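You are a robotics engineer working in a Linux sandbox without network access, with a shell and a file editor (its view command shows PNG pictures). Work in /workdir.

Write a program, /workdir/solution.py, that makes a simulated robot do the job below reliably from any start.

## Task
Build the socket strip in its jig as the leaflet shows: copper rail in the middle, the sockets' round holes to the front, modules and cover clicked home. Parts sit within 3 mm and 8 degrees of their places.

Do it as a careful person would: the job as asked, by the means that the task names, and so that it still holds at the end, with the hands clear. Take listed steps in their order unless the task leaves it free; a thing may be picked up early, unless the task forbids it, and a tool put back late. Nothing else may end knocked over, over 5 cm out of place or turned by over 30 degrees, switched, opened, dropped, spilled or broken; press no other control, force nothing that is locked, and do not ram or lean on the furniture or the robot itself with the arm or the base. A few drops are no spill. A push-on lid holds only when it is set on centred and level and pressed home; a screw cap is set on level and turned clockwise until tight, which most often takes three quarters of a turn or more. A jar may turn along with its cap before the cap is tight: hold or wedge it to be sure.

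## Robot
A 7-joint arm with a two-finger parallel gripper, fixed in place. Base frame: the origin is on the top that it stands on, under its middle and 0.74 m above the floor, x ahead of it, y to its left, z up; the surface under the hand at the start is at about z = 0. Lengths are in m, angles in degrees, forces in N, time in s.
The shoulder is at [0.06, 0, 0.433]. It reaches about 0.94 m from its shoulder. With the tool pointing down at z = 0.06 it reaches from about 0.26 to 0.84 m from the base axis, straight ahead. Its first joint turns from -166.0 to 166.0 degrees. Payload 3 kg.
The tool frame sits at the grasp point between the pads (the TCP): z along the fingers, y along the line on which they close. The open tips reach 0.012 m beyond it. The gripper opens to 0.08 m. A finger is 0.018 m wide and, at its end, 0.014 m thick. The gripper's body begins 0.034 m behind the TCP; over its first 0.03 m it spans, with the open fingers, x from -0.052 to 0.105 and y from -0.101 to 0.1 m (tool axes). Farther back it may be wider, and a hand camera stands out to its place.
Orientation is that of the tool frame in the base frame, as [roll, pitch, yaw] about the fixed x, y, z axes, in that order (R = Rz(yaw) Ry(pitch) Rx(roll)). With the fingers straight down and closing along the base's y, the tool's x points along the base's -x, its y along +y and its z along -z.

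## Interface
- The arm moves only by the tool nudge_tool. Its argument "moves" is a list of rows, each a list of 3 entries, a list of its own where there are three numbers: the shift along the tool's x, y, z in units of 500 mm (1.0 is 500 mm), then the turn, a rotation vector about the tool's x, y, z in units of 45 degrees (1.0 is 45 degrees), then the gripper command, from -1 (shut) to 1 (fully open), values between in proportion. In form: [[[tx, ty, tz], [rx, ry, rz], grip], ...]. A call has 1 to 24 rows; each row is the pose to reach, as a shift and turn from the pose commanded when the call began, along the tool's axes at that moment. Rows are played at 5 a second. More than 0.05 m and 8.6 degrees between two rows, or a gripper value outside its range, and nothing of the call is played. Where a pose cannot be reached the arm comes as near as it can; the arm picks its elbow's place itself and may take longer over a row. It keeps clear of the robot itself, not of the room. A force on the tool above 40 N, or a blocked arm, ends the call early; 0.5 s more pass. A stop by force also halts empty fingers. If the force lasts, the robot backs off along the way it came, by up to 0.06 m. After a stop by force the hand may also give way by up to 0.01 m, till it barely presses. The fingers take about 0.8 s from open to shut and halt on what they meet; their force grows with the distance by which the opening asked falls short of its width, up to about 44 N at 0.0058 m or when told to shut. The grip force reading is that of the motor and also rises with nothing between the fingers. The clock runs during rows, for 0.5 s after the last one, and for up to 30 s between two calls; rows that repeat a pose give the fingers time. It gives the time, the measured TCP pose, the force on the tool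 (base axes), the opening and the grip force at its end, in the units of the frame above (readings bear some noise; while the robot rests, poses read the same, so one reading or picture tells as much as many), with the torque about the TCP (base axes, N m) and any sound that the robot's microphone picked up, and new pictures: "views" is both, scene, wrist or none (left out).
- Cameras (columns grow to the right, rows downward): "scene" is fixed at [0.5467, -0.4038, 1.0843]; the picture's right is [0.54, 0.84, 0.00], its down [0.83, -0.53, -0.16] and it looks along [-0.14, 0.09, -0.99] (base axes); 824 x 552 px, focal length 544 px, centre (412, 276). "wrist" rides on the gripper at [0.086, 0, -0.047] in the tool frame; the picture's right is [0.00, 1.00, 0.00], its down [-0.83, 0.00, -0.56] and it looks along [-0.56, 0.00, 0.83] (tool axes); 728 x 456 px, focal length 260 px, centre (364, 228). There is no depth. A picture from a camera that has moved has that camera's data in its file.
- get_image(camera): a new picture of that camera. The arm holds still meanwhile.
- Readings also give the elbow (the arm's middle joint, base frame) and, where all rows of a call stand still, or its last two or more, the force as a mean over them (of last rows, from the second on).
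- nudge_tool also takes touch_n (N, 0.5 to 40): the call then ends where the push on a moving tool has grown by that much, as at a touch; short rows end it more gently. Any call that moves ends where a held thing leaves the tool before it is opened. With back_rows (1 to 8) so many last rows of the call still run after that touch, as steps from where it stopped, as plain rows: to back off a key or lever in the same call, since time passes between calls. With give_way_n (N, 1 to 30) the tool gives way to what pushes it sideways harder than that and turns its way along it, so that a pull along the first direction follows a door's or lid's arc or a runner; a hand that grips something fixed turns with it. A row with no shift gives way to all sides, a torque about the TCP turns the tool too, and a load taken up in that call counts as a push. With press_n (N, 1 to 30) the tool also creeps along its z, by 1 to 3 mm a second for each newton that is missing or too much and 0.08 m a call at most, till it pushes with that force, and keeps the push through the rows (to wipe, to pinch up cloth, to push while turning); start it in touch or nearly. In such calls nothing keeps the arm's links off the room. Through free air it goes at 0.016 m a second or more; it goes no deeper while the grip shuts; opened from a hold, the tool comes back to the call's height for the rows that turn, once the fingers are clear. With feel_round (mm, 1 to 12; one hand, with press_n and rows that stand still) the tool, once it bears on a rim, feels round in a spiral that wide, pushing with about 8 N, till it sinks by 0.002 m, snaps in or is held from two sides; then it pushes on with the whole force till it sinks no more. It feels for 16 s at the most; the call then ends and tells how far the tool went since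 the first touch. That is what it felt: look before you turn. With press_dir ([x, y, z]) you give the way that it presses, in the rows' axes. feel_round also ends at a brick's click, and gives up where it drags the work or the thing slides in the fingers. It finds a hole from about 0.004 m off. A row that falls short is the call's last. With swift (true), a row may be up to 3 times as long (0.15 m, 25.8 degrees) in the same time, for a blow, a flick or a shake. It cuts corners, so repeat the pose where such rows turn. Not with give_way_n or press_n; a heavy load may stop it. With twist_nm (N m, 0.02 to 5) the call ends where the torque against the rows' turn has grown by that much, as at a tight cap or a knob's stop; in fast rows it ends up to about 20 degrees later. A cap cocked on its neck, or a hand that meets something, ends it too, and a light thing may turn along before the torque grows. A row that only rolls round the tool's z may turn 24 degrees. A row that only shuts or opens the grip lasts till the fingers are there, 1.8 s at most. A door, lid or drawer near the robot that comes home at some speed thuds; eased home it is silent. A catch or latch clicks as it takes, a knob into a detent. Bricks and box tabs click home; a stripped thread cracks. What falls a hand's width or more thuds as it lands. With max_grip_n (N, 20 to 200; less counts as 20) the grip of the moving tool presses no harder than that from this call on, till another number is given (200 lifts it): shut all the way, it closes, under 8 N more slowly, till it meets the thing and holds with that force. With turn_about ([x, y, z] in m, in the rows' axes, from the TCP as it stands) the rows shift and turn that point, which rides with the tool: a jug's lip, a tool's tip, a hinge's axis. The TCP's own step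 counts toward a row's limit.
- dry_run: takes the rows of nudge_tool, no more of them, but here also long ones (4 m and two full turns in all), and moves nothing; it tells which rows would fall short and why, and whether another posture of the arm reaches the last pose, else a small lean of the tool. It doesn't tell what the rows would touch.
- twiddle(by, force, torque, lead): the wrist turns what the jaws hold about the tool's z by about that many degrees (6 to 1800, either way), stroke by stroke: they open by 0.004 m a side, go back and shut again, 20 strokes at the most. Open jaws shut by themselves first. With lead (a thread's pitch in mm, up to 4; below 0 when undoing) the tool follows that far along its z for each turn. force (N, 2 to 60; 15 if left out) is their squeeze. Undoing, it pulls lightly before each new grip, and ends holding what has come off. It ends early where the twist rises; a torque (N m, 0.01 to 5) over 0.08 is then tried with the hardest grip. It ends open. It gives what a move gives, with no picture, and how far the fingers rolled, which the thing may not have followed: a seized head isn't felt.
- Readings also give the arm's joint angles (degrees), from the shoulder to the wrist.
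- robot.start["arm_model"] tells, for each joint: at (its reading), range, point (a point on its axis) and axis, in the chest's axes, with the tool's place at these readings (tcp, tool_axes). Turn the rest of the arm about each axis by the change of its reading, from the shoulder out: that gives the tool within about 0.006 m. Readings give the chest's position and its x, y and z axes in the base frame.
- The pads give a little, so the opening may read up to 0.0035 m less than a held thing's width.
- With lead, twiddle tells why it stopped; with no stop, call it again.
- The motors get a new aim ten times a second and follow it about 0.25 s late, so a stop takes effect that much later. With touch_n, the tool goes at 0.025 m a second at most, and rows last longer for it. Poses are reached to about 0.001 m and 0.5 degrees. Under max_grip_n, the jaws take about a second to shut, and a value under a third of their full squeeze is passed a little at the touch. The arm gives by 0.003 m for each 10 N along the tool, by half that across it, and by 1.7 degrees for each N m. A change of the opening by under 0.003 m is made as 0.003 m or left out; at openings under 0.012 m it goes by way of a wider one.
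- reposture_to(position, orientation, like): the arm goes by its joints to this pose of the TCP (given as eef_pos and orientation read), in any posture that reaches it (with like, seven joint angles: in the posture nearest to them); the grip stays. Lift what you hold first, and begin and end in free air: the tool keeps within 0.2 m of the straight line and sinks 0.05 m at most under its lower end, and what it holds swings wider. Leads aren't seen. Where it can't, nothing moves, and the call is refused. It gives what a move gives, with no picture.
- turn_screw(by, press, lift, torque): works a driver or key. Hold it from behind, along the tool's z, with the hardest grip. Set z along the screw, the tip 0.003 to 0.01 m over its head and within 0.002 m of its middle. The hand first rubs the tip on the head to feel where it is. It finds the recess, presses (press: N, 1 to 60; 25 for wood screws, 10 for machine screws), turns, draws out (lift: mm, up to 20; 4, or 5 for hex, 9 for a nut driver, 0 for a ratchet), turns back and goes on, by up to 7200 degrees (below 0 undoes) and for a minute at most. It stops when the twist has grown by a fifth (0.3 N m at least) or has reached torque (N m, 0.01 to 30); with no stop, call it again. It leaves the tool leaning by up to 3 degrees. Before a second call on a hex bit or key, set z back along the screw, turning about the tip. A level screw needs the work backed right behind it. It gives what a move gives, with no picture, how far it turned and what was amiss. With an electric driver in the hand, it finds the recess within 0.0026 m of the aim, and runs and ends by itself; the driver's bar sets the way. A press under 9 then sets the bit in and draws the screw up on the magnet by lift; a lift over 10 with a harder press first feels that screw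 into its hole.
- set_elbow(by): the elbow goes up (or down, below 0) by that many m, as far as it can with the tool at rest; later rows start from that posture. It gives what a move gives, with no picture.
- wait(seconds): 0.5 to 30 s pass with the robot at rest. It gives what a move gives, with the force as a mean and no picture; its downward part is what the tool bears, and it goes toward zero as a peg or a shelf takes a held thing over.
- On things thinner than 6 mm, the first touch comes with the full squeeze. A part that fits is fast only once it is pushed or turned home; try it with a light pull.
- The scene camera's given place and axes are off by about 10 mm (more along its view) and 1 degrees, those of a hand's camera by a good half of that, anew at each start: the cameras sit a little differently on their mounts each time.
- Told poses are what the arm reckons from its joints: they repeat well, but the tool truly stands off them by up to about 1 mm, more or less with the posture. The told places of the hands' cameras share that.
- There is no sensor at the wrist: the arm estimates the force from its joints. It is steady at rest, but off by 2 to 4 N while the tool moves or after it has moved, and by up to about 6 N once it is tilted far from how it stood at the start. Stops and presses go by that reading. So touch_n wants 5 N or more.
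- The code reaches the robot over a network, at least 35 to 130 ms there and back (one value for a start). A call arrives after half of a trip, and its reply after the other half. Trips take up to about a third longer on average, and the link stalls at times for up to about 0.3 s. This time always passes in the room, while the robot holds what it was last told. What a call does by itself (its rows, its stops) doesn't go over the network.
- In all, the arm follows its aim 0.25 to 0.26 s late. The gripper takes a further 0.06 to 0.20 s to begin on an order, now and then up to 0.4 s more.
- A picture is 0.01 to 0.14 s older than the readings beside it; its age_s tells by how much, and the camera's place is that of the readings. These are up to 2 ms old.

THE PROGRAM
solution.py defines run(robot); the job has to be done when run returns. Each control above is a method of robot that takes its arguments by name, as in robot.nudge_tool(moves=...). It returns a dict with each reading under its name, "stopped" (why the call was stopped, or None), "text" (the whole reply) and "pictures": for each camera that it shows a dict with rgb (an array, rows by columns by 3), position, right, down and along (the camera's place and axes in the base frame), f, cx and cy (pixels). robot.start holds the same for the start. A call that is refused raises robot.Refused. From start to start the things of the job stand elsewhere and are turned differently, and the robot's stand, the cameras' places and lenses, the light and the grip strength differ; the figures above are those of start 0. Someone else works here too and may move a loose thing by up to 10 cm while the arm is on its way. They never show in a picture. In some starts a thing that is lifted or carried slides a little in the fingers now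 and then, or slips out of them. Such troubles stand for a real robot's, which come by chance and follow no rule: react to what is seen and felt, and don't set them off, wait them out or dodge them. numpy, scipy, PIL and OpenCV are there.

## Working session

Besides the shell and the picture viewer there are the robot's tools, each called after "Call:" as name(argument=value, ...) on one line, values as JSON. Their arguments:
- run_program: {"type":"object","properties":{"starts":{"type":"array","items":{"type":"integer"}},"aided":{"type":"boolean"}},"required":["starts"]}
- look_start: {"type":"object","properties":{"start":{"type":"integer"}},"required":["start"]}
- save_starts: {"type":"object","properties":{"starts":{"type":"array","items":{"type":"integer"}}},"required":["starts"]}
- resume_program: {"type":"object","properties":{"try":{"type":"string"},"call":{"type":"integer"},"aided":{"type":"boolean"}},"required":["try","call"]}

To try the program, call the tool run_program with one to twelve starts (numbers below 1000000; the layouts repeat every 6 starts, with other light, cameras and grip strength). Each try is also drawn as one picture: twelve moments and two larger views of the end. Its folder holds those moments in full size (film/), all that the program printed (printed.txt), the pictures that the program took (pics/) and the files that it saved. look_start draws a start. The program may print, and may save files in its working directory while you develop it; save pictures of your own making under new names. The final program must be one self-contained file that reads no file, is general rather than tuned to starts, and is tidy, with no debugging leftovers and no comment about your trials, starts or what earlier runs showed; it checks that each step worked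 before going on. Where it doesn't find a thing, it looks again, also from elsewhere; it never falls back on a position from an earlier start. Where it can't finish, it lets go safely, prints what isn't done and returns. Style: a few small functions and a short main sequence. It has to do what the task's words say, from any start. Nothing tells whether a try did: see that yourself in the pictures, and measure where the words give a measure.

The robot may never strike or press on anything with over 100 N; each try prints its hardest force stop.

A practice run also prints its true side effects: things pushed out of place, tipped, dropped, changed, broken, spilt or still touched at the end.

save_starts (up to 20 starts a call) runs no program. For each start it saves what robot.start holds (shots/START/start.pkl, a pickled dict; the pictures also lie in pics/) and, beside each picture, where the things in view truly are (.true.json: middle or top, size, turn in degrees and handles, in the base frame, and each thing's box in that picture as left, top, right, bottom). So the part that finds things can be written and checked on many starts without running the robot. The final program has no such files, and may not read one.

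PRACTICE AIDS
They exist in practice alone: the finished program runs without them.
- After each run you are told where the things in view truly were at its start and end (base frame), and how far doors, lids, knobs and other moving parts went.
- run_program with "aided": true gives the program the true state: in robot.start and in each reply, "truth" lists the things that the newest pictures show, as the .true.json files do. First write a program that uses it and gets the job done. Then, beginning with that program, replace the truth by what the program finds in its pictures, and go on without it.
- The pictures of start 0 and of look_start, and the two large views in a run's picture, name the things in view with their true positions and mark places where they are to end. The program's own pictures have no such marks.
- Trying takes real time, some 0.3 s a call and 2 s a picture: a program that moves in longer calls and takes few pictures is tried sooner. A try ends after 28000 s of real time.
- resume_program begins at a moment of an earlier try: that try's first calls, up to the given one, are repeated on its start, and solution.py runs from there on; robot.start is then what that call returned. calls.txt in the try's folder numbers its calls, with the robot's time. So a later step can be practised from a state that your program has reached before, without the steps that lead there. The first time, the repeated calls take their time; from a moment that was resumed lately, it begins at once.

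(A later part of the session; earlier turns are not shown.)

```bash
cd /workdir; ls; wc -l src/* dev/*; cat src/a_geo.py src/b_model.py src/b_parts.py
```

```text
__pycache__
dev
old
pics
runs
shots
solution.py
src
start0
   49 src/a_geo.py
   62 src/b_model.py
  111 src/b_parts.py
  123 src/c_view.py
  136 src/d_search.py
  193 src/e_plan.py
   61 src/f_arm.py
  262 src/g_job.py
   49 dev/arm0.py
   50 dev/calib0.py
   23 dev/data.py
   20 dev/e1.py
   52 dev/e2.py
   25 dev/e3.py
   27 dev/e4.py
   15 dev/l_cover.py
   22 dev/l_jig.py
   34 dev/l_mod.py
   22 dev/l_rail.py
   25 dev/l_shell.py
   67 dev/log.py
    2 dev/mk.sh
   14 dev/mont.py
    7 dev/pics.py
   37 dev/rect.py
   43 dev/t_plan.py
   17 dev/t_search.py
   22 dev/tomo.py
   64 dev/tools.py
   83 dev/x0.py
   15 dev/x1.py
   51 dev/xlib.py
 1783 total
import contextlib
import functools
import heapq
import itertools

import cv2
import numpy as np
from scipy.optimize import least_squares
from scipy.spatial.transform import Rotation

MM = 0.001


# ---------------------------------------------------------------- poses

def shift(x=0.0, y=0.0, z=0.0):
    pose = np.eye(4)
    pose[:3, 3] = x, y, z
    return pose


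def turn(x=0.0, y=0.0, z=0.0):
    """The pose of a rotation vector, in degrees."""
    pose = np.eye(4)
    pose[:3, :3] = cv2.Rodrigues(np.radians([x, y, z]))[0]
    return pose


def turn_of(pose):
    return Rotation.from_matrix(pose[:3, :3]).as_rotvec(degrees=True)


def yaw_of(pose):
    return np.degrees(np.arctan2(pose[1, 0], pose[0, 0]))


def inverse(pose):
    return np.linalg.inv(pose)


def apply(pose, points):
    return np.asarray(points) @ pose[:3, :3].T + pose[:3, 3]


def unit(vectors):
    return vectors / (np.linalg.norm(vectors, axis=-1, keepdims=True) + 1e-12)


DOWN = turn(x=180)


# ---------------------------------------------------------------- shapes, in mm

def box(x0, x1, y0, y1, z0, z1):
    return np.sort([[x0, y0, z0], [x1, y1, z1]], axis=0).astype(float)


def block(length, width, z0, z1, x=0.0, y=0.0):
    return box(x - length / 2, x + length / 2, y - width / 2, y + width / 2, z0, z1)


def outline(length, width, z, x=0.0, y=0.0, bright=0):
    """The four edges of a level rectangle. bright: 1 if it is lighter than its
    surroundings, -1 if darker, 0 if that depends on the light."""
    corners = [(x + a * length / 2, y + b * width / 2, z) for a, b in ((-1, -1), (1, -1), (1, 1), (-1, 1))]
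    return [(corners[i - 1], corners[i], bright) for i in range(4)]


def ring(radius, z, x=0.0, y=0.0, bright=0):
    angles = np.linspace(0, 2 * np.pi, 13)
    corners = np.c_[x + radius * np.cos(angles), y + radius * np.sin(angles), np.full(13, z)]
    return [(a, b, bright) for a, b in zip(corners, corners[1:])]


def wires(solid, floor=True):
    """The edges of a box; those of its floor can be left out."""
    (x, y, _), (length, width, _) = solid.mean(axis=0), solid[1] - solid[0]
    top, bottom = (outline(length, width, z, x, y) for z in solid[::-1, 2])
    return top + [(a[0], b[0], 0) for a, b in zip(top, bottom)] + (bottom if floor else [])


def corners_of(solid):
    return np.array(list(itertools.product(*solid.T)))


class Shape:
    """Boxes that fill space and hide things, and points along the edges that a camera sees."""

    def __init__(self, solids, edges, spacing=2.0):
        self.solids = np.array(solids) * MM
        self.bounds = np.array([self.solids[:, 0].min(axis=0), self.solids[:, 1].max(axis=0)])
        rows = []
        for start, end, bright in edges:
            run = np.subtract(end, start)
            count = int(np.clip(np.linalg.norm(run) / spacing, 1, 40))
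            rows += [np.r_[(start + run * (i + 0.5) / count) * MM, unit(run), bright] for i in range(count)]
        self.points, self.tangents, bright = np.split(np.array(rows), [3, 6], axis=1)
        self.bright = bright[:, 0]


def gap(solids, pose, others):
    """A lower bound on the distance from some boxes to other (boxes, pose); below 0 where they overlap."""
    least = np.inf
    for boxes, frame in others:
        relative = inverse(pose) @ frame
        theirs = relative[:3, :3].T
        axes = unit(np.vstack([np.eye(3), theirs, np.cross(np.eye(3)[:, None], theirs).reshape(9, 3) + 1e-6])).T
        apart = np.abs((apply(relative, boxes.mean(axis=1)) - solids.mean(axis=1)[:, None]) @ axes)
        extents = (np.ptp(solids, axis=1) @ np.abs(axes))[:, None] + np.ptp(boxes, axis=1) @ np.abs(theirs @ axes)
        least = min(least, (apart - extents / 2).max(axis=2).min())
    return least


# ---------------------------------------------------------------- the kit, in mm; each origin is under the middle

SIDES = (-1, 1)
BAYS = (-35.5, 10.5, 56.5, 102.5)
POCKETS = {"boot": (-153, 18, 22), "switch": (-126.5, 22, 30), "breaker": (-99.5, 20, 28),
           "surge": (-76.5, 14, 38), "charger": (147.5, 23, 38)}


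def jig_shape():
    """The origin is on top of the plate. Each guide is chamfered towards the shell."""
    guides = [(block(40, 10.2, 0, 4, 135 * a, 34.8 * b), block(40, 8.4, 4, 7, 135 * a, 35.7 * b))
              for a in SIDES for b in SIDES]
    guides += [(block(10.2, 14.2, 0, 4, 173.8, 19.8 * b), block(8.4, 14.2, 4, 7, 174.7, 19.8 * b)) for b in SIDES]
    stop = block(10.2, 54, 0, 4, -173.8), block(8.4, 54, 4, 7, -174.7)
    edges = outline(398.5, 93, 0)
    for foot, top in guides + [stop]:
        edges += wires(foot)[8:] + wires(top)[:4]
    return Shape([*stop, block(398.5, 93, -8, 0), *itertools.chain(*guides)], edges)


def shell_shape():
    solids = [block(336, 58, 0, 3), block(17, 22, 0, 4, 176.5)]
    edges = outline(335.7, 58, 7.8) + outline(17, 22.2, 4, 176.5)[1:] + outline(328, 46.5, 12.3, bright=-1)[1::2]
    edges += outline(328, 44, 7.8, bright=-1)[::2]
    for side in SIDES:
        solids += [box(-168, 168, 23.3 * side, 29 * side, 0, 8), box(-165, 165, 23.3 * side, 26 * side, 0, 13),
                   block(4, 58, 0, 8, 166 * side)]
        for x in (-62, 129):
            solids += [block(5.2, 7.2, 0, 11, x, 7.5 * side)]
            edges += outline(5.2, 7.2, 11, x, 7.5 * side, 1)[::2] + outline(5.2, 9.9, 9.5, x, 7.5 * side, 1)[1::2]
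        for x in np.arange(-58.5, 126, 46):
            edges += outline(3.3, 4, 11.9, x, 21.5 * side, 1)[::2]
    for x, length, width in POCKETS.values():
        edges += outline(length + 4.75, width + 4.75, 10, x, 0, 1) + outline(length + 0.55, width + 0.55, 9, x, 0, -1)
        solids += [wall for side in SIDES for wall in (block(length + 4, 2, 0, 9, x, side * (width / 2 + 1.3)),
                                                       block(2, width + 4, 0, 9, x + side * (length / 2 + 1.3)))]
    return Shape(solids, edges)


def cover_shape():
    body = block(335, 57.4, 0, 30)
    windows = [(-126.5, 15, 23.8), (-99.5, 11, 11), (-76.5, 6.3, 6.3), (147.5, 19.4, 32.4)]
    windows += [(x, 38.4, 38.2) for x in BAYS]
    return Shape([body], wires(body) + [e for x, *size in windows for e in outline(*size, 31, x, 0, -1)])


def rail_shape():
    edges = outline(195, 1.2, 13)[1::2] + outline(195, 4.4, 0.6)[1::2]
    for x, side in itertools.product((-93.4, -69, -23, 23, 69, 93.4), SIDES):
        corners = [(x + dx, 2.2 * side, z) for dx, z in ((-4, 1), (-4, 12.6), (4, 12.6), (4, 1))]
        edges += [(a, b, 0) for a, b in zip(corners, corners[1:])]
    return Shape([block(195, 1.2, 0, 13)], edges)


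def rack_shape():
    bars = [box(57 * a, 67 * a, y0, y1, 6, 12) for a in SIDES for y0, y1 in ((-27, -3), (3, 27), (-39, -33), (33, 39))]
    return Shape([*bars, block(180, 84, 0, 6)], outline(179.7, 83.7, 5.8) + [e for bar in bars for e in wires(bar)])


def module_shape(length, width, height, cap, marks):
    body = block(length, width, 0, height)
    return Shape([body, cap], wires(body) + marks)


def boot_shape():
    mouth = [(-35, 4.6 * np.cos(a), 16.5 + 4.6 * np.sin(a)) for a in np.linspace(0, 2 * np.pi, 9)]
    tail = [((-9, 7.3 * side, 16.5), (-35, 4.6 * side, 16.5), 0) for side in SIDES]
    return module_shape(17.5, 21.3, 27.6, box(-34, -9, -3.5, 3.5, 13, 20), tail + [(*pair, 0) for pair in zip(mouth, mouth[1:])])


SHAPES = {
    "jig": jig_shape(), "rack": rack_shape(), "shell": shell_shape(), "cover": cover_shape(),
    "copper": rail_shape(), "brass": rail_shape(),
    "leaflet": Shape([box(-210, 210, 0, 100, -6, 0), box(-210, 210, 100, 300, -6, 0)], outline(420, 300, 0, 0, 150, 1)),
    "socket": module_shape(43.7, 45.6, 31.5, block(35.7, 35.7, 31, 35.6),
                           outline(35.7, 35.6, 35.6) + ring(2.75, 35.8, 0, -7.85, -1)
                           + outline(2.1, 7.9, 35.8, -6.3, 4.5, -1) + outline(2.1, 7.9, 35.8, 6.3, 4.5, -1)),
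    "charger": module_shape(22.6, 37.3, 31.7, block(17.7, 30, 31, 35.5),
                            outline(17.7, 30, 35.6) + outline(12.3, 5, 35.7, 0, -8, -1) + outline(12.3, 5, 35.7, 0, 8, -1)),
    "surge": module_shape(13.7, 37.5, 30.7, block(4, 4, 30, 35), ring(2.55, 34.8, bright=1)),
    "switch": module_shape(21.4, 29.3, 31.5, block(14.5, 23.3, 31, 38.2), outline(14.5, 23.3, 38.2) + outline(14.5, 23.3, 31.7)),
    "breaker": module_shape(19.8, 27.7, 30.8, block(8.5, 8.5, 30, 38.5),
                            ring(5, 38.3, bright=-1) + ring(5, 30.8, bright=-1)),
    "boot": boot_shape(),
}
RESTS = {"jig": shift(z=8 * MM), "copper": shift(z=6 * MM), "brass": shift(z=6 * MM),
         "leaflet": shift(z=5.3 * MM) @ turn(x=60)}
GREY, BLACK, RED = (0, 180, 0, 0.25, 0.6, 9), (0, 180, 0, 0.5, 0, 0.65), (0, 13, 0.5, 1, 0.3, 9)
PAINTS = {  # hue and its tolerance, least and most saturation, least and most brightness against the picture's median
    "rack": BLACK, "shell": GREY, "cover": GREY, "leaflet": GREY, "boot": BLACK,
    "socket": (216, 22, 0.35, 1, 0.2, 9), "charger": (23, 10, 0.55, 1, 0.3, 9), "breaker": (46, 12, 0.58, 1, 0.3, 9),
    "surge": (125, 22, 0.38, 1, 0.2, 9), "switch": RED, "jig": RED,
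    "copper": (15, 15, 0.45, 1, 0.3, 9), "brass": (46, 12, 0.5, 1, 0.3, 9),
}
RAILS = ("copper", "brass")
TWO_WAY = ("rack", "charger", "surge", "switch", "breaker", *RAILS)
TWINS = {  # other poses in which a thing looks nearly the same
    "socket": [turn(z=yaw) for yaw in (90, 180, 270)], **dict.fromkeys(("shell", "cover", "boot"), [turn(z=180)]),
    **dict.fromkeys(RAILS, [shift(x * MM) for x in (-12, -8, -4, 4, 8, 12)]),
}
STAND = np.array([box(-198, 148, -132, 216, 67, 103), block(230, 160, 0, 67), block(160, 230, 0, 67),
                  box(-55, 102, -112, 0, 103, 150), box(-45, 102, -95, 0, 150, 215), box(-15, 132, -72, 72, 103, 520)]) * MM
GRIP_HEIGHTS = {"shell": 14, "copper": 20.5, "brass": 20.5, "socket": 30, "charger": 28, "surge": 28, "switch": 28,
                "breaker": 28, "boot": 26, "cover": 28}
STEPS = [  # the leaflet's order, with each part's place in the shell (the shell's own is in the jig)
    ("shell", 0, 0, 0), ("copper", 33.5, 0, 4), ("brass", 33.5, 15, 4), ("brass", 33.5, -15, 4),
    *[("socket", x, 0, 4) for x in BAYS],
    *[(kind, POCKETS[kind][0], 0, 4) for kind in ("charger", "surge", "switch", "breaker", "boot")], ("cover", 0, 0, 8),
]
```

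```bash
cd /workdir; cat src/c_view.py src/d_search.py
```

```text
# ---------------------------------------------------------------- pictures and pose fitting

CAMERA = shift(0.086, 0, -0.047) @ turn(y=-34.23) @ turn(z=90)
OPPONENT = np.float32([[1 / 3, 1 / 3, 1 / 3], [0.8, -0.8, 0], [0.4, 0.4, -0.8]])


def nudged(pose, change):
    """A pose changed along and about its own axes (mm and degrees)."""
    return pose @ shift(*change[:3] * MM) @ turn(*change[3:])


def fingers(opening, tips=13):
    """The boxes that the two fingers fill, in the tool's frame."""
    half_open = opening / 2 / MM
    return np.array([box(-half, half, side * (half_open + inner), side * (half_open + outer), z0, z1)
                     for side in SIDES for half, inner, outer, z0, z1 in ((10, 0, 15, -9, tips), (12, 1, 22, -22, -9),
                                                        (13, 1, 30, -60, -22))]) * MM


def hidden(points, eye, solids, pose):
    """Which points lie behind one of the boxes as seen from the eye."""
    start = apply(inverse(pose), points)[:, None]
    ray = apply(inverse(pose), eye) - start + 1e-12
    near, far = np.sort([(solids[:, 0] + 0.3 * MM - start) / ray, (solids[:, 1] - 0.3 * MM - start) / ray], axis=0)
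    return (np.maximum(near.max(axis=2), 0) < np.minimum(far.min(axis=2), 1)).any(axis=1)


class View:
    """A picture of the wrist camera. mount is the correction of the camera's told pose."""

    def __init__(self, picture, opening, mount):
        self.rgb = picture["rgb"].astype(np.float32)
        self.colour = cv2.GaussianBlur(self.rgb @ OPPONENT.T, (0, 0), 0.6)
        self.focal, self.centre = picture["f"], np.array([picture["cx"], picture["cy"]]) - 0.5
        self.told = shift(*picture["position"])
        axes = np.transpose([picture[axis] for axis in ("right", "down", "along")])
        self.told[:3, :3] = Rotation.from_matrix(axes).as_matrix()
        self.tool = self.told @ inverse(CAMERA)
        self.opening, self.mount = opening, mount

    @property
    def camera(self):
        return nudged(self.told, self.mount)

    def project(self, points):
        local = apply(inverse(self.camera), points)
        return local[..., :2] / np.maximum(local[..., 2:], 1e-3) * self.focal + self.centre

    def on_level(self, pixels, z):
        """The points at height z that these pixels show."""
        camera, flat = self.camera, (np.asarray(pixels) - self.centre) / self.focal
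        rays = flat @ camera[:3, :2].T + camera[:3, 2]
        return camera[:3, 3] + rays * (z - camera[2, 3]) / np.minimum(rays[..., 2:], -1e-3)

    def sees(self, points, things=(), margin=4):
        pixels = self.project(points)
        seen = ((pixels > margin) & (pixels < 2 * self.centre - margin)).all(axis=1)
        for solids, pose in [(fingers(self.opening), self.tool), *things]:
            if seen.any():
                seen[seen] = ~hidden(points[seen], self.camera[:3, 3], solids, pose)
        return seen

    def edges(self, points, tangents, bright, reach):
        """Looks for an edge within reach pixels of each point. Gives the edges' places,
        their normals, and weights from 0 to 1 that grow with the contrast."""
        pixels = self.project(points)
        along = unit(self.project(points + tangents * 1e-4) - pixels)
        normals = along[:, ::-1] * [1, -1]
        steps = np.arange(-reach - 1, reach + 1.25, 0.5)
        line = pixels[:, None] + normals[:, None] * steps[:, None]
        profile = sum(cv2.remap(self.colour, np.float32(line + along[:, None] * side), None, cv2.INTER_CUBIC,
                                borderMode=cv2.BORDER_REPLICATE) for side in (-1.2, 0, 1.2)) / 3
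        slope = profile[:, 2:] - profile[:, :-2]
        strength = np.linalg.norm(slope, axis=2)
        strength = np.where(bright[:, None] * slope[..., 0] < 0, 0, strength)
        before, middle, after = strength[:, :-2], strength[:, 1:-1], strength[:, 2:]
        peaks = (middle >= before) & (middle > after)
        best = np.argmax(peaks * np.sqrt(middle) / (1 + (steps[2:-2] / reach) ** 2), axis=1)
        before, middle, after, peak = (a[np.arange(len(best)), best] for a in (before, middle, after, peaks))
        offset = steps[2:-2][best] + 0.25 * peak * (before - after) / np.minimum(before + after - 2 * middle, -1e-6)
        return pixels + normals * offset[:, None], normals, peak * middle ** 2 / (middle ** 2 + 6 ** 2)


def fit(shape, pose, views, freedom, things=(), reaches=(6, 4, 2.5, 1.5, 1.5), axes=None, calibrate=False):
    """Moves a shape's edges onto those in the views. freedom is the expected error of the pose
    (3 x mm, 3 x degrees); things are the (boxes, pose) that may hide it. With calibrate, the
    camera's mount is corrected too. Gives the pose and the share of its edges that were found."""
    spread = np.r_[freedom, [8, 8, 8, 1, 1, 1] if calibrate else []] + 1e-6
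    change, mount, share = np.zeros(len(spread)), views[0].mount.copy(), 0.0

    frame = shift(*pose[:3, 3])
    frame[:3, :3] = np.eye(3) if axes is None else axes[:3, :3]
    local = inverse(frame) @ pose

    def misses(change, matches):
        if calibrate:
            views[0].mount[:] = mount + change[6:]
        moved = nudged(frame, change[:6]) @ local
        return np.concatenate([((view.project(apply(moved, points)) - places) * normals).sum(axis=1)
                               for view, points, places, normals, _ in matches])

    for reach in reaches:
        moved, matches = nudged(frame, change[:6]) @ local, []
        points, tangents = apply(moved, shape.points), shape.tangents @ moved[:3, :3].T
        for view in views:
            seen = view.sees(points, [(shape.solids, moved), *things])
            if seen.any():
                matches.append((view, shape.points[seen],
                                *view.edges(points[seen], tangents[seen], shape.bright[seen], reach)))
        if sum(len(match[1]) for match in matches) < 12:
            return pose, 0.0
        contrast, base = np.concatenate([match[4] for match in matches]), misses(change, matches)
        slopes = np.array([(misses(change + step, matches) - base) / 0.01 for step in np.eye(len(spread)) * 0.01]).T
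        step = np.zeros(len(spread))
        for scale in (reach, reach / 2, reach / 3, reach / 3):
            weights = contrast / (1 + ((base + slopes @ step) / scale) ** 2) / reach ** 2
            step = -np.linalg.solve(slopes.T * weights @ slopes + np.diag(spread ** -2),
                                    slopes.T * weights @ base + change / spread ** 2)
        change = change + step
        share = np.mean(contrast * np.exp(-misses(change, matches) ** 2))
    return nudged(frame, change[:6]) @ local, share


# ---------------------------------------------------------------- finding things

ON_TABLE = (8, 8, 0.3, 0.05, 0.05, 4)
FOUND = 0.48


def blurred(image, sigma):
    return cv2.GaussianBlur(np.float32(image), (0, 0), sigma)


def tint(rgb):
    """A colour apart from its brightness."""
    level = np.log(rgb + 5)
    return level - level.mean(axis=-1, keepdims=True)


def painted(view, kind):
    """Which pixels have the colour of a kind of thing."""
    hue, tolerance, palest, richest, darkest, lightest = PAINTS[kind]
    hues, saturations, values = cv2.split(cv2.cvtColor(blurred(view.rgb, 0.7), cv2.COLOR_RGB2HSV))
    values /= np.median(values)
    return ((np.abs((hues - hue + 180) % 360 - 180) <= tolerance) & (saturations >= palest) & (saturations <= richest)
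            & (values >= darkest) & (values <= lightest))


def grain(view, sigma, things):
    """Strength and direction of the edges round each pixel, as the square of a complex number.
    The edges of the fingers and of known things are left out."""
    across, down = (cv2.Sobel(view.colour, cv2.CV_32F, *axis, scale=1 / 8) for axis in ((1, 0), (0, 1)))
    field = ((down - 1j * across) ** 2).sum(axis=2) / ((across ** 2 + down ** 2).sum(axis=2) + 4 ** 2)
    coarse = np.mgrid[2:field.shape[1]:4, 2:field.shape[0]:4].T
    free = view.sees(view.on_level(coarse.reshape(-1, 2), MM), things, margin=0).reshape(coarse.shape[:2])
    field *= cv2.erode(cv2.resize(np.float32(free), field.shape[::-1]), np.ones((3, 3)))
    return np.pad(blurred(field.real, sigma) + 1j * blurred(field.imag, sigma), 1)


def agreement(view, field, points, tangents):
    """How well each row of edge points follows the edges in a picture."""
    pixels = view.project(points)
    along = (view.project(points + tangents * MM) - pixels) @ [1, -1j]
    columns, rows = np.clip(pixels + 1.5, 0, np.array(field.shape[::-1]) - 1).astype(int).transpose(2, 0, 1)
    return (field[rows, columns] * np.exp(2j * np.angle(along))).real.mean(axis=1)


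class Thing:
    def __init__(self, kind, pose):
        self.kind, self.shape, self.pose = kind, SHAPES[kind], pose
        self.in_hand, self.seated = None, False


class Scene:
    """The things that have been found, and the colour of the table under them."""

    def __init__(self):
        self.things, self.vacant, self.bench = [], [], None

    def all(self, kind):
        return [thing for thing in self.things if thing.kind == kind]

    def solids(self, *left_out):
        return [(STAND, np.eye(4))] + [(thing.shape.solids, thing.pose) for thing in self.things if thing not in left_out]

    def spots(self, view, thing, anchor, pitch, radius):
        """Places near a thing's last one that have its colour, with table round about."""
        breadth = np.ptp(thing.shape.solids[0], axis=0)[:2].min() * view.focal / (view.camera[2, 3] - anchor[2])
        bare = np.zeros(view.rgb.shape[:2], bool)
        if self.bench is not None:
            bare = np.linalg.norm(tint(blurred(view.rgb, 1)) - self.bench, axis=2) < 0.08
        likely = blurred(painted(view, thing.kind) & ~bare, max(0.3 * breadth, pitch / 2))[::pitch, ::pitch] > 0.15
        if self.bench is not None:
            likely &= blurred(bare[::pitch, ::pitch], max(breadth, 10) / pitch) > 0.1
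        spots = view.on_level(np.argwhere(likely)[:, ::-1] * pitch, anchor[2])
        spots = spots[np.linalg.norm((spots - thing.pose[:3, 3])[:, :2], axis=1) < radius]
        return spots[view.sees(spots, self.solids(thing))]

    def guesses(self, view, thing, rest, radius, count=4):
        """The poses, lying in one way on the table, that agree best with a picture."""
        shape, body = thing.shape, thing.shape.solids[0]
        anchor = apply(rest, np.r_[body.mean(axis=0)[:2], body[1, 2]])
        pitch = int(max(2, np.linalg.norm(np.ptp(shape.bounds, axis=0)) * view.focal / view.camera[2, 3] / 45))
        spots = self.spots(view, thing, anchor, pitch, radius)
        if not len(spots):
            return []
        shown = ~hidden(shape.points, apply(inverse(rest), [0, 0, 1]), shape.solids, np.eye(4))
        turns = np.array([turn(z=yaw) @ shift(*-anchor) @ rest for yaw in range(0, 360, 5)])
        points = np.array([apply(pose, shape.points[shown]) for pose in turns])
        tangents = shape.tangents[shown] @ turns[:, :3, :3].transpose(0, 2, 1)
        field = grain(view, 0.7 * pitch, self.solids(thing))
        pairs = np.indices((len(spots), len(turns))).reshape(2, -1).T
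        for samples, kept in ((16, 8000), (160, 2000)):
            some = np.linspace(0, shown.sum() - 1, samples).astype(int)
            scores = [agreement(view, field, spots[spot, None] + points[:, some][yaw], tangents[:, some][yaw])
                      for spot, yaw in (part.T for part in np.array_split(pairs, len(pairs) * samples // 10 ** 5 + 1))]
            pairs = pairs[np.argsort(-np.concatenate(scores))[:kept]]
        poses = []
        while len(pairs) and len(poses) < count:
            spot, yaw = pairs[0]
            poses.append(shift(*spots[spot]) @ turns[yaw])
            apart = np.linalg.norm(spots[pairs[:, 0]] - spots[spot], axis=1) > 0.3 * np.ptp(shape.bounds, axis=0)[:2].min()
            pairs = pairs[apart | ((pairs[:, 1] - yaw + 3) % 36 > 6)]
        return poses

    def best_fit(self, thing, poses, views):
        """Fits a thing from several poses, then from the winner's twins. Gives the best pose and its share."""
        others = self.solids(thing)

        def best(starts):
            fits = [fit(thing.shape, start, views, ON_TABLE, others) for start in starts]
            fits = [(pose, share) for pose, share in fits if gap(thing.shape.solids, pose, others) > -4 * MM]
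            return max(fits, key=lambda result: result[1], default=(thing.pose, 0.0))

        pose, share = best(poses)
        if share > 0.25:
            pose, share = best([pose] + [pose @ twin for twin in TWINS.get(thing.kind, ())])
        if thing.kind in TWO_WAY and pose[:3, 0] @ thing.pose[:3, 0] < 0:
            pose = pose @ turn(z=180)
        return pose, share

    def find(self, thing, views, radius):
        """Looks for a thing within a radius of its pose, and corrects the pose if it is found."""
        for view in views:
            guesses = self.guesses(view, thing, RESTS.get(thing.kind, np.eye(4)), radius)
            guesses = [fit(thing.shape, guess, [view], ON_TABLE)[0] for guess in guesses]
            pose, share = self.best_fit(thing, guesses + [thing.pose] * (thing in self.things), views)
            if share > FOUND:
                thing.pose = pose
                return True
        return False

    def learn_bench(self, view, jig):
        """Takes the table's colour from a band round the jig."""
        band = apply(jig.pose, Shape(jig.shape.solids, outline(440, 130, -8)).points)
        columns, rows = view.project(band[view.sees(band)]).astype(int).T
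        self.bench = np.median(tint(view.rgb[rows, columns]), axis=0)
```

```bash
cd /workdir; cat src/e_plan.py src/f_arm.py
```

```text
# ---------------------------------------------------------------- reach and room

HAND = np.array([box(-35, 35, -100, 100, -100, -37), box(-53, 107, -19, 19, -85, -34), block(92, 92, -250, -100)]) * MM
TABLE = (np.array([block(4000, 4000, -100, 0)]) * MM, np.eye(4))
HOVER = 45 * MM
EASY = 14
DETOURS = ((0, 0), (20, 0), (45, 0), (80, 0), (0, 60), (130, 0), (25, 120), (200, 0), (80, 160), (280, 0))


def raised(pose, height):
    return shift(z=height) @ pose


def backed(pose, distance=HOVER):
    return pose @ shift(z=-distance)


def station(frame, x, y, z, heading, pitch):
    """The tool's pose that puts the camera at a point of a frame."""
    pose = frame @ turn(z=heading) @ DOWN @ turn(y=pitch)
    pose[:3, 3] = apply(frame, [x, y, z]) - pose[:3, :3] @ CAMERA[:3, 3]
    return pose


class Chain:
    """The arm's joints."""

    def __init__(self, start):
        model = start["arm_model"]
        self.zero, self.axes = np.array(model["at"]), unit(np.array(model["axis"]))
        self.points = np.add(model["point"], start["chest position"])
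        self.tip = shift(*np.add(model["tcp"], start["chest position"]))
        self.tip[:3, :3] = Rotation.from_matrix(np.transpose(model["tool_axes"])).as_matrix()
        self.low, self.high = (np.array(model["range"]) + [5, -5]).T
        self.low[2:5], self.high[2:5] = (-40, 38, -100), (40, 171, 100)

    def links(self, joints):
        steps = [shift(*point) @ turn(*axis * angle) @ shift(*-point)
                 for point, axis, angle in zip(self.points, self.axes, joints - self.zero)]
        return list(itertools.accumulate(steps, np.matmul))

    def tool(self, joints):
        return self.links(joints)[-1] @ self.tip

    def forearm(self, joints):
        """Boxes round the forearm and the wrist."""
        links = self.links(joints)
        centres = np.linspace(apply(links[3], self.points[3]), apply(links[5], self.points[5]), 5)
        return centres[:, None] + np.array([[-55], [55]]) * MM

    def solve(self, goal, seed=None):
        """The joints for a pose of the tool, with the elbow up, or None."""
        if seed is None:
            bearing = np.degrees(np.arctan2(goal[1, 3], goal[0, 3] - self.points[0, 0]))
            seed = [bearing, 20, 0, 125, 0, 30, (bearing - yaw_of(goal) + 45) % 360 - 225]

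        def misses(joints):
            error = self.tool(joints) - goal
            return np.r_[error[:3, 3] / MM, error[:3, :3].ravel() * 200, 0.02 * joints[2:5:2]]

        result = least_squares(misses, np.clip(seed, self.low + 1, self.high - 1), bounds=(self.low, self.high), max_nfev=40)
        return result.x if np.abs(result.fun[:12]).max() < 0.5 else None


class Grasp:
    """A way to hold a part. pose is the tool's, in the part's frame, as the fingers shut; held is the
    same once the part is lifted, and release as it is let go at its seat."""

    def __init__(self, kind, heading, pitch, roll, offset):
        body, twist = SHAPES[kind].solids[0], abs((heading + 45) % 90 - 45)
        level = turn(z=heading) @ shift(-offset * MM, 0, GRIP_HEIGHTS[kind] * MM) @ DOWN @ turn(y=pitch)
        self.pose = level @ shift(z=10 * MM) @ turn(x=roll) @ shift(z=-10 * MM)
        self.held = level if kind in RAILS else self.pose
        self.release = raised(self.held, 5.3 * MM * (kind in RAILS))
        self.width = 2 * np.abs(apply(inverse(level), corners_of(body))[:, 1]).max()
        self.opening = min(self.width + 12.5 * MM, 80 * MM)
        self.cost = abs(pitch) / 2 + 2 * abs(roll) + 1.5 * twist + abs(offset) / 2 + (heading != 180)


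def seating_grasps(kind):
    """Grasps across a part, with the hand nearly upright. A rail rolls into line with the pads as they shut."""
    rolls = (0, 5, -5, 10, -10, 14, -14, 18, -18, 22, -22) if kind in RAILS else (0,)
    offsets = (0, 30, -30, 60, -60) if kind in ("shell", "cover") else (0,)
    return [Grasp(kind, *way) for way in itertools.product((0, 180), (0, 8, -8, 15), rolls, offsets)]


def fetching_grasps(kind):
    """Grasps from any side, good enough to bring a module out of a tight place."""
    offsets = (0, np.ptp(SHAPES[kind].solids[0], axis=0).min() / MM / 3)
    ways = itertools.product(range(0, 360, 15), (0, -10, 15, 25, 35, 45, 55), (0, 10, -10, 20, -20), offsets)
    return [Grasp(kind, *way) for way in ways] if kind in ("socket", *POCKETS) else []


class Planner:
    """Chooses grasps and routes that the arm can reach and that keep it clear of things."""

    def __init__(self, chain, scene):
        self.chain, self.scene = chain, scene

    def room(self, tool, opening, obstacles, approach=0.0):
        """The gap round the hand at a pose, and on the last stretch of its way there."""
        hand = np.concatenate([HAND, fingers(opening, tips=10)])
        hand[:, 0, 2] -= approach
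        return gap(hand, tool, [TABLE, *obstacles])

    def arm_room(self, joints):
        return gap(self.chain.forearm(joints), np.eye(4), [(leaflet.shape.solids, leaflet.pose)
                                                           for leaflet in self.scene.all("leaflet")])

    def grasp_room(self, part, pose, hold, opening):
        return self.room(pose @ hold, opening, [*self.scene.solids(part), (part.shape.solids, pose)], HOVER)

    def strain(self, tool):
        """How awkward the arm stands at a pose and on the way in; infinite where it can't get there."""
        postures = []
        for pose in (tool, backed(tool)):
            postures.append(self.chain.solve(pose))
            if postures[-1] is None or self.arm_room(postures[-1]) < 0:
                return np.inf
        slack = np.minimum(postures - self.chain.low, self.chain.high - postures)
        return np.abs(postures)[:, 2:5:2].mean() / 3 + 2 * max(0, 8 - slack.min())

    def allows(self, part, pose, hold, opening, margin=2.5 * MM, strain=np.inf):
        return self.grasp_room(part, pose, hold, opening) > margin and self.strain(pose @ hold) < strain

    def picks(self, part, pose, choice, worst=np.inf):
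        """The grasps that can take a part lying at a pose, the best first."""
        rooms = [self.grasp_room(part, pose, grasp.pose, grasp.opening) for grasp in choice]
        queue = sorted((choice[i].cost - 6 * min(room / MM, 6), i, False) for i, room in enumerate(rooms) if room > 2.5 * MM)
        while queue:
            cost, i, solved = heapq.heappop(queue)
            if solved:
                yield choice[i]
            elif (strain := self.strain(pose @ choice[i].pose)) < worst:
                heapq.heappush(queue, (cost + strain, i, True))

    def stopovers(self, part):
        """Vacant places on the table where a part can be put down."""
        poses = [place @ turn(z=yaw) for place in self.scene.vacant for yaw in (0, 90, -90, 180)]
        return [pose for pose in poses if gap(part.shape.solids, pose, self.scene.solids(part)) > 8 * MM]

    def plan(self, part, seat):
        """A grasp, with the stopover from which the part has to be taken anew if that grasp
        can't seat it. None where the part can't be taken."""
        choice, stopovers = seating_grasps(part.kind), self.stopovers(part)
        seats = functools.cache(lambda grasp: self.allows(part, seat, grasp.release, grasp.opening, strain=EASY))

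        def direct(pose):
            return next(filter(seats, self.picks(part, pose, choice, worst=EASY)), None)

        if grasp := direct(part.pose):
            return grasp, None
        useful = functools.cache(lambda i: direct(stopovers[i]))
        for grasp in self.picks(part, part.pose, fetching_grasps(part.kind)):
            for i, pose in enumerate(stopovers):
                if useful(i) and self.allows(part, pose, grasp.held, grasp.opening, strain=EASY):
                    return grasp, pose
        return None

    def clear(self, start, end, opening, load, margin):
        """Whether hand, load and arm keep a margin on the way between two postures."""
        obstacles = self.scene.solids(load)
        for joints in np.linspace(start, end, int(np.abs(end - start) @ [0.6, 0.6, 0.3, 0.4, 0.2, 0.2, 0.2]) + 2):
            tool = self.chain.tool(joints)
            if (self.room(tool, opening, obstacles) < margin or self.arm_room(joints) < 0
                    or load and gap(load.shape.solids, tool @ load.in_hand, obstacles) < margin):
                return False
        return True

    def route(self, start, goal, opening, load):
        """Postures that lead to a pose by the least detour up and away from the leaflet; None if there is no way."""
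        end = self.chain.solve(goal)
        if end is None:
            return None
        away = sum(unit(leaflet.pose[:3, 2] * [1, 1, 0]) for leaflet in self.scene.all("leaflet")) + np.zeros(3)

        @functools.cache
        def aside(side, up, out):
            joints = (start, end)[side]
            if up + out == 0:
                return joints
            moved = self.chain.solve(shift(*away * out * MM) @ raised(self.chain.tool(joints), up * MM), joints)
            return moved if moved is not None and self.clear(joints, moved, opening, load, MM) else None

        detours = sorted(itertools.product(DETOURS, DETOURS), key=np.sum)
        for margin, (leave, arrive) in itertools.product((14, 7, 3), detours):
            first, last = aside(0, *leave), aside(1, *arrive)
            if first is not None and last is not None and self.clear(first, last, opening, load, margin * MM):
                swing = np.linspace(first, last, int(abs(last - first)[0] / 45) + 2)[1:]
                return [first] * any(leave) + list(swing) + [end] * any(arrive)
        return None


# ---------------------------------------------------------------- the arm

class Mishap(Exception):
    """A step went wrong and can be tried again."""


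class Arm:
    """Moves the tool. Its poses are those that go with the wrist camera's told place."""

    def __init__(self, robot):
        self.robot, self.reply, self.opening = robot, robot.start, robot.start["width"]
        self.chain, self.mount, self.bias = Chain(robot.start), np.zeros(6), np.zeros(3)
        self.aim = self.pose

    @property
    def pose(self):
        pose = shift(*self.bias + self.reply["eef_pos"])
        pose[:3, :3] = Rotation.from_euler("xyz", self.reply["orientation"], degrees=True).as_matrix()
        return pose

    @property
    def joints(self):
        return np.array(self.reply["joint angles"])

    @property
    def width(self):
        return self.reply["width"]

    def move(self, goal, step=0.04, rest=0, **options):
        """Goes straight to a pose. Tells whether it got there without a stop."""
        change = inverse(self.aim) @ goal
        along, about = change[:3, 3], turn_of(change)
        count = min(22, 1 + int(max(np.linalg.norm(along) / step, np.linalg.norm(about) / 8)))
        grip = float(np.clip(self.opening / 0.04 - 1, -1, 1))
        rows = [[list(along * share / 0.5), list(about * share / 45), grip] for share in np.linspace(0, 1, count + 1)[1:]]
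        self.reply = self.robot.nudge_tool(moves=rows + rows[-1:] * rest, **options)
        arrived = not self.reply["stopped"] and not any("reach" in key for key in self.reply)
        self.aim = goal if arrived else self.pose
        return arrived

    def grip(self, opening):
        self.opening = opening
        self.move(self.aim, rest=2)

    def swing(self, joints):
        """Goes by the joints to a posture. Tells whether it got there."""
        goal = self.chain.tool(joints)
        angles = Rotation.from_matrix(goal[:3, :3]).as_euler("xyz", degrees=True)
        try:
            self.reply = self.robot.reposture_to(position=list(goal[:3, 3]), orientation=list(angles), like=list(joints))
        except self.robot.Refused:
            return False
        self.aim = self.pose
        return not self.reply["stopped"]

    def look(self):
        view = View(self.robot.get_image(camera="wrist")["pictures"]["wrist"], self.width, self.mount)
        self.bias, self.aim = view.tool[:3, 3] - self.reply["eef_pos"], view.tool
        return view
```

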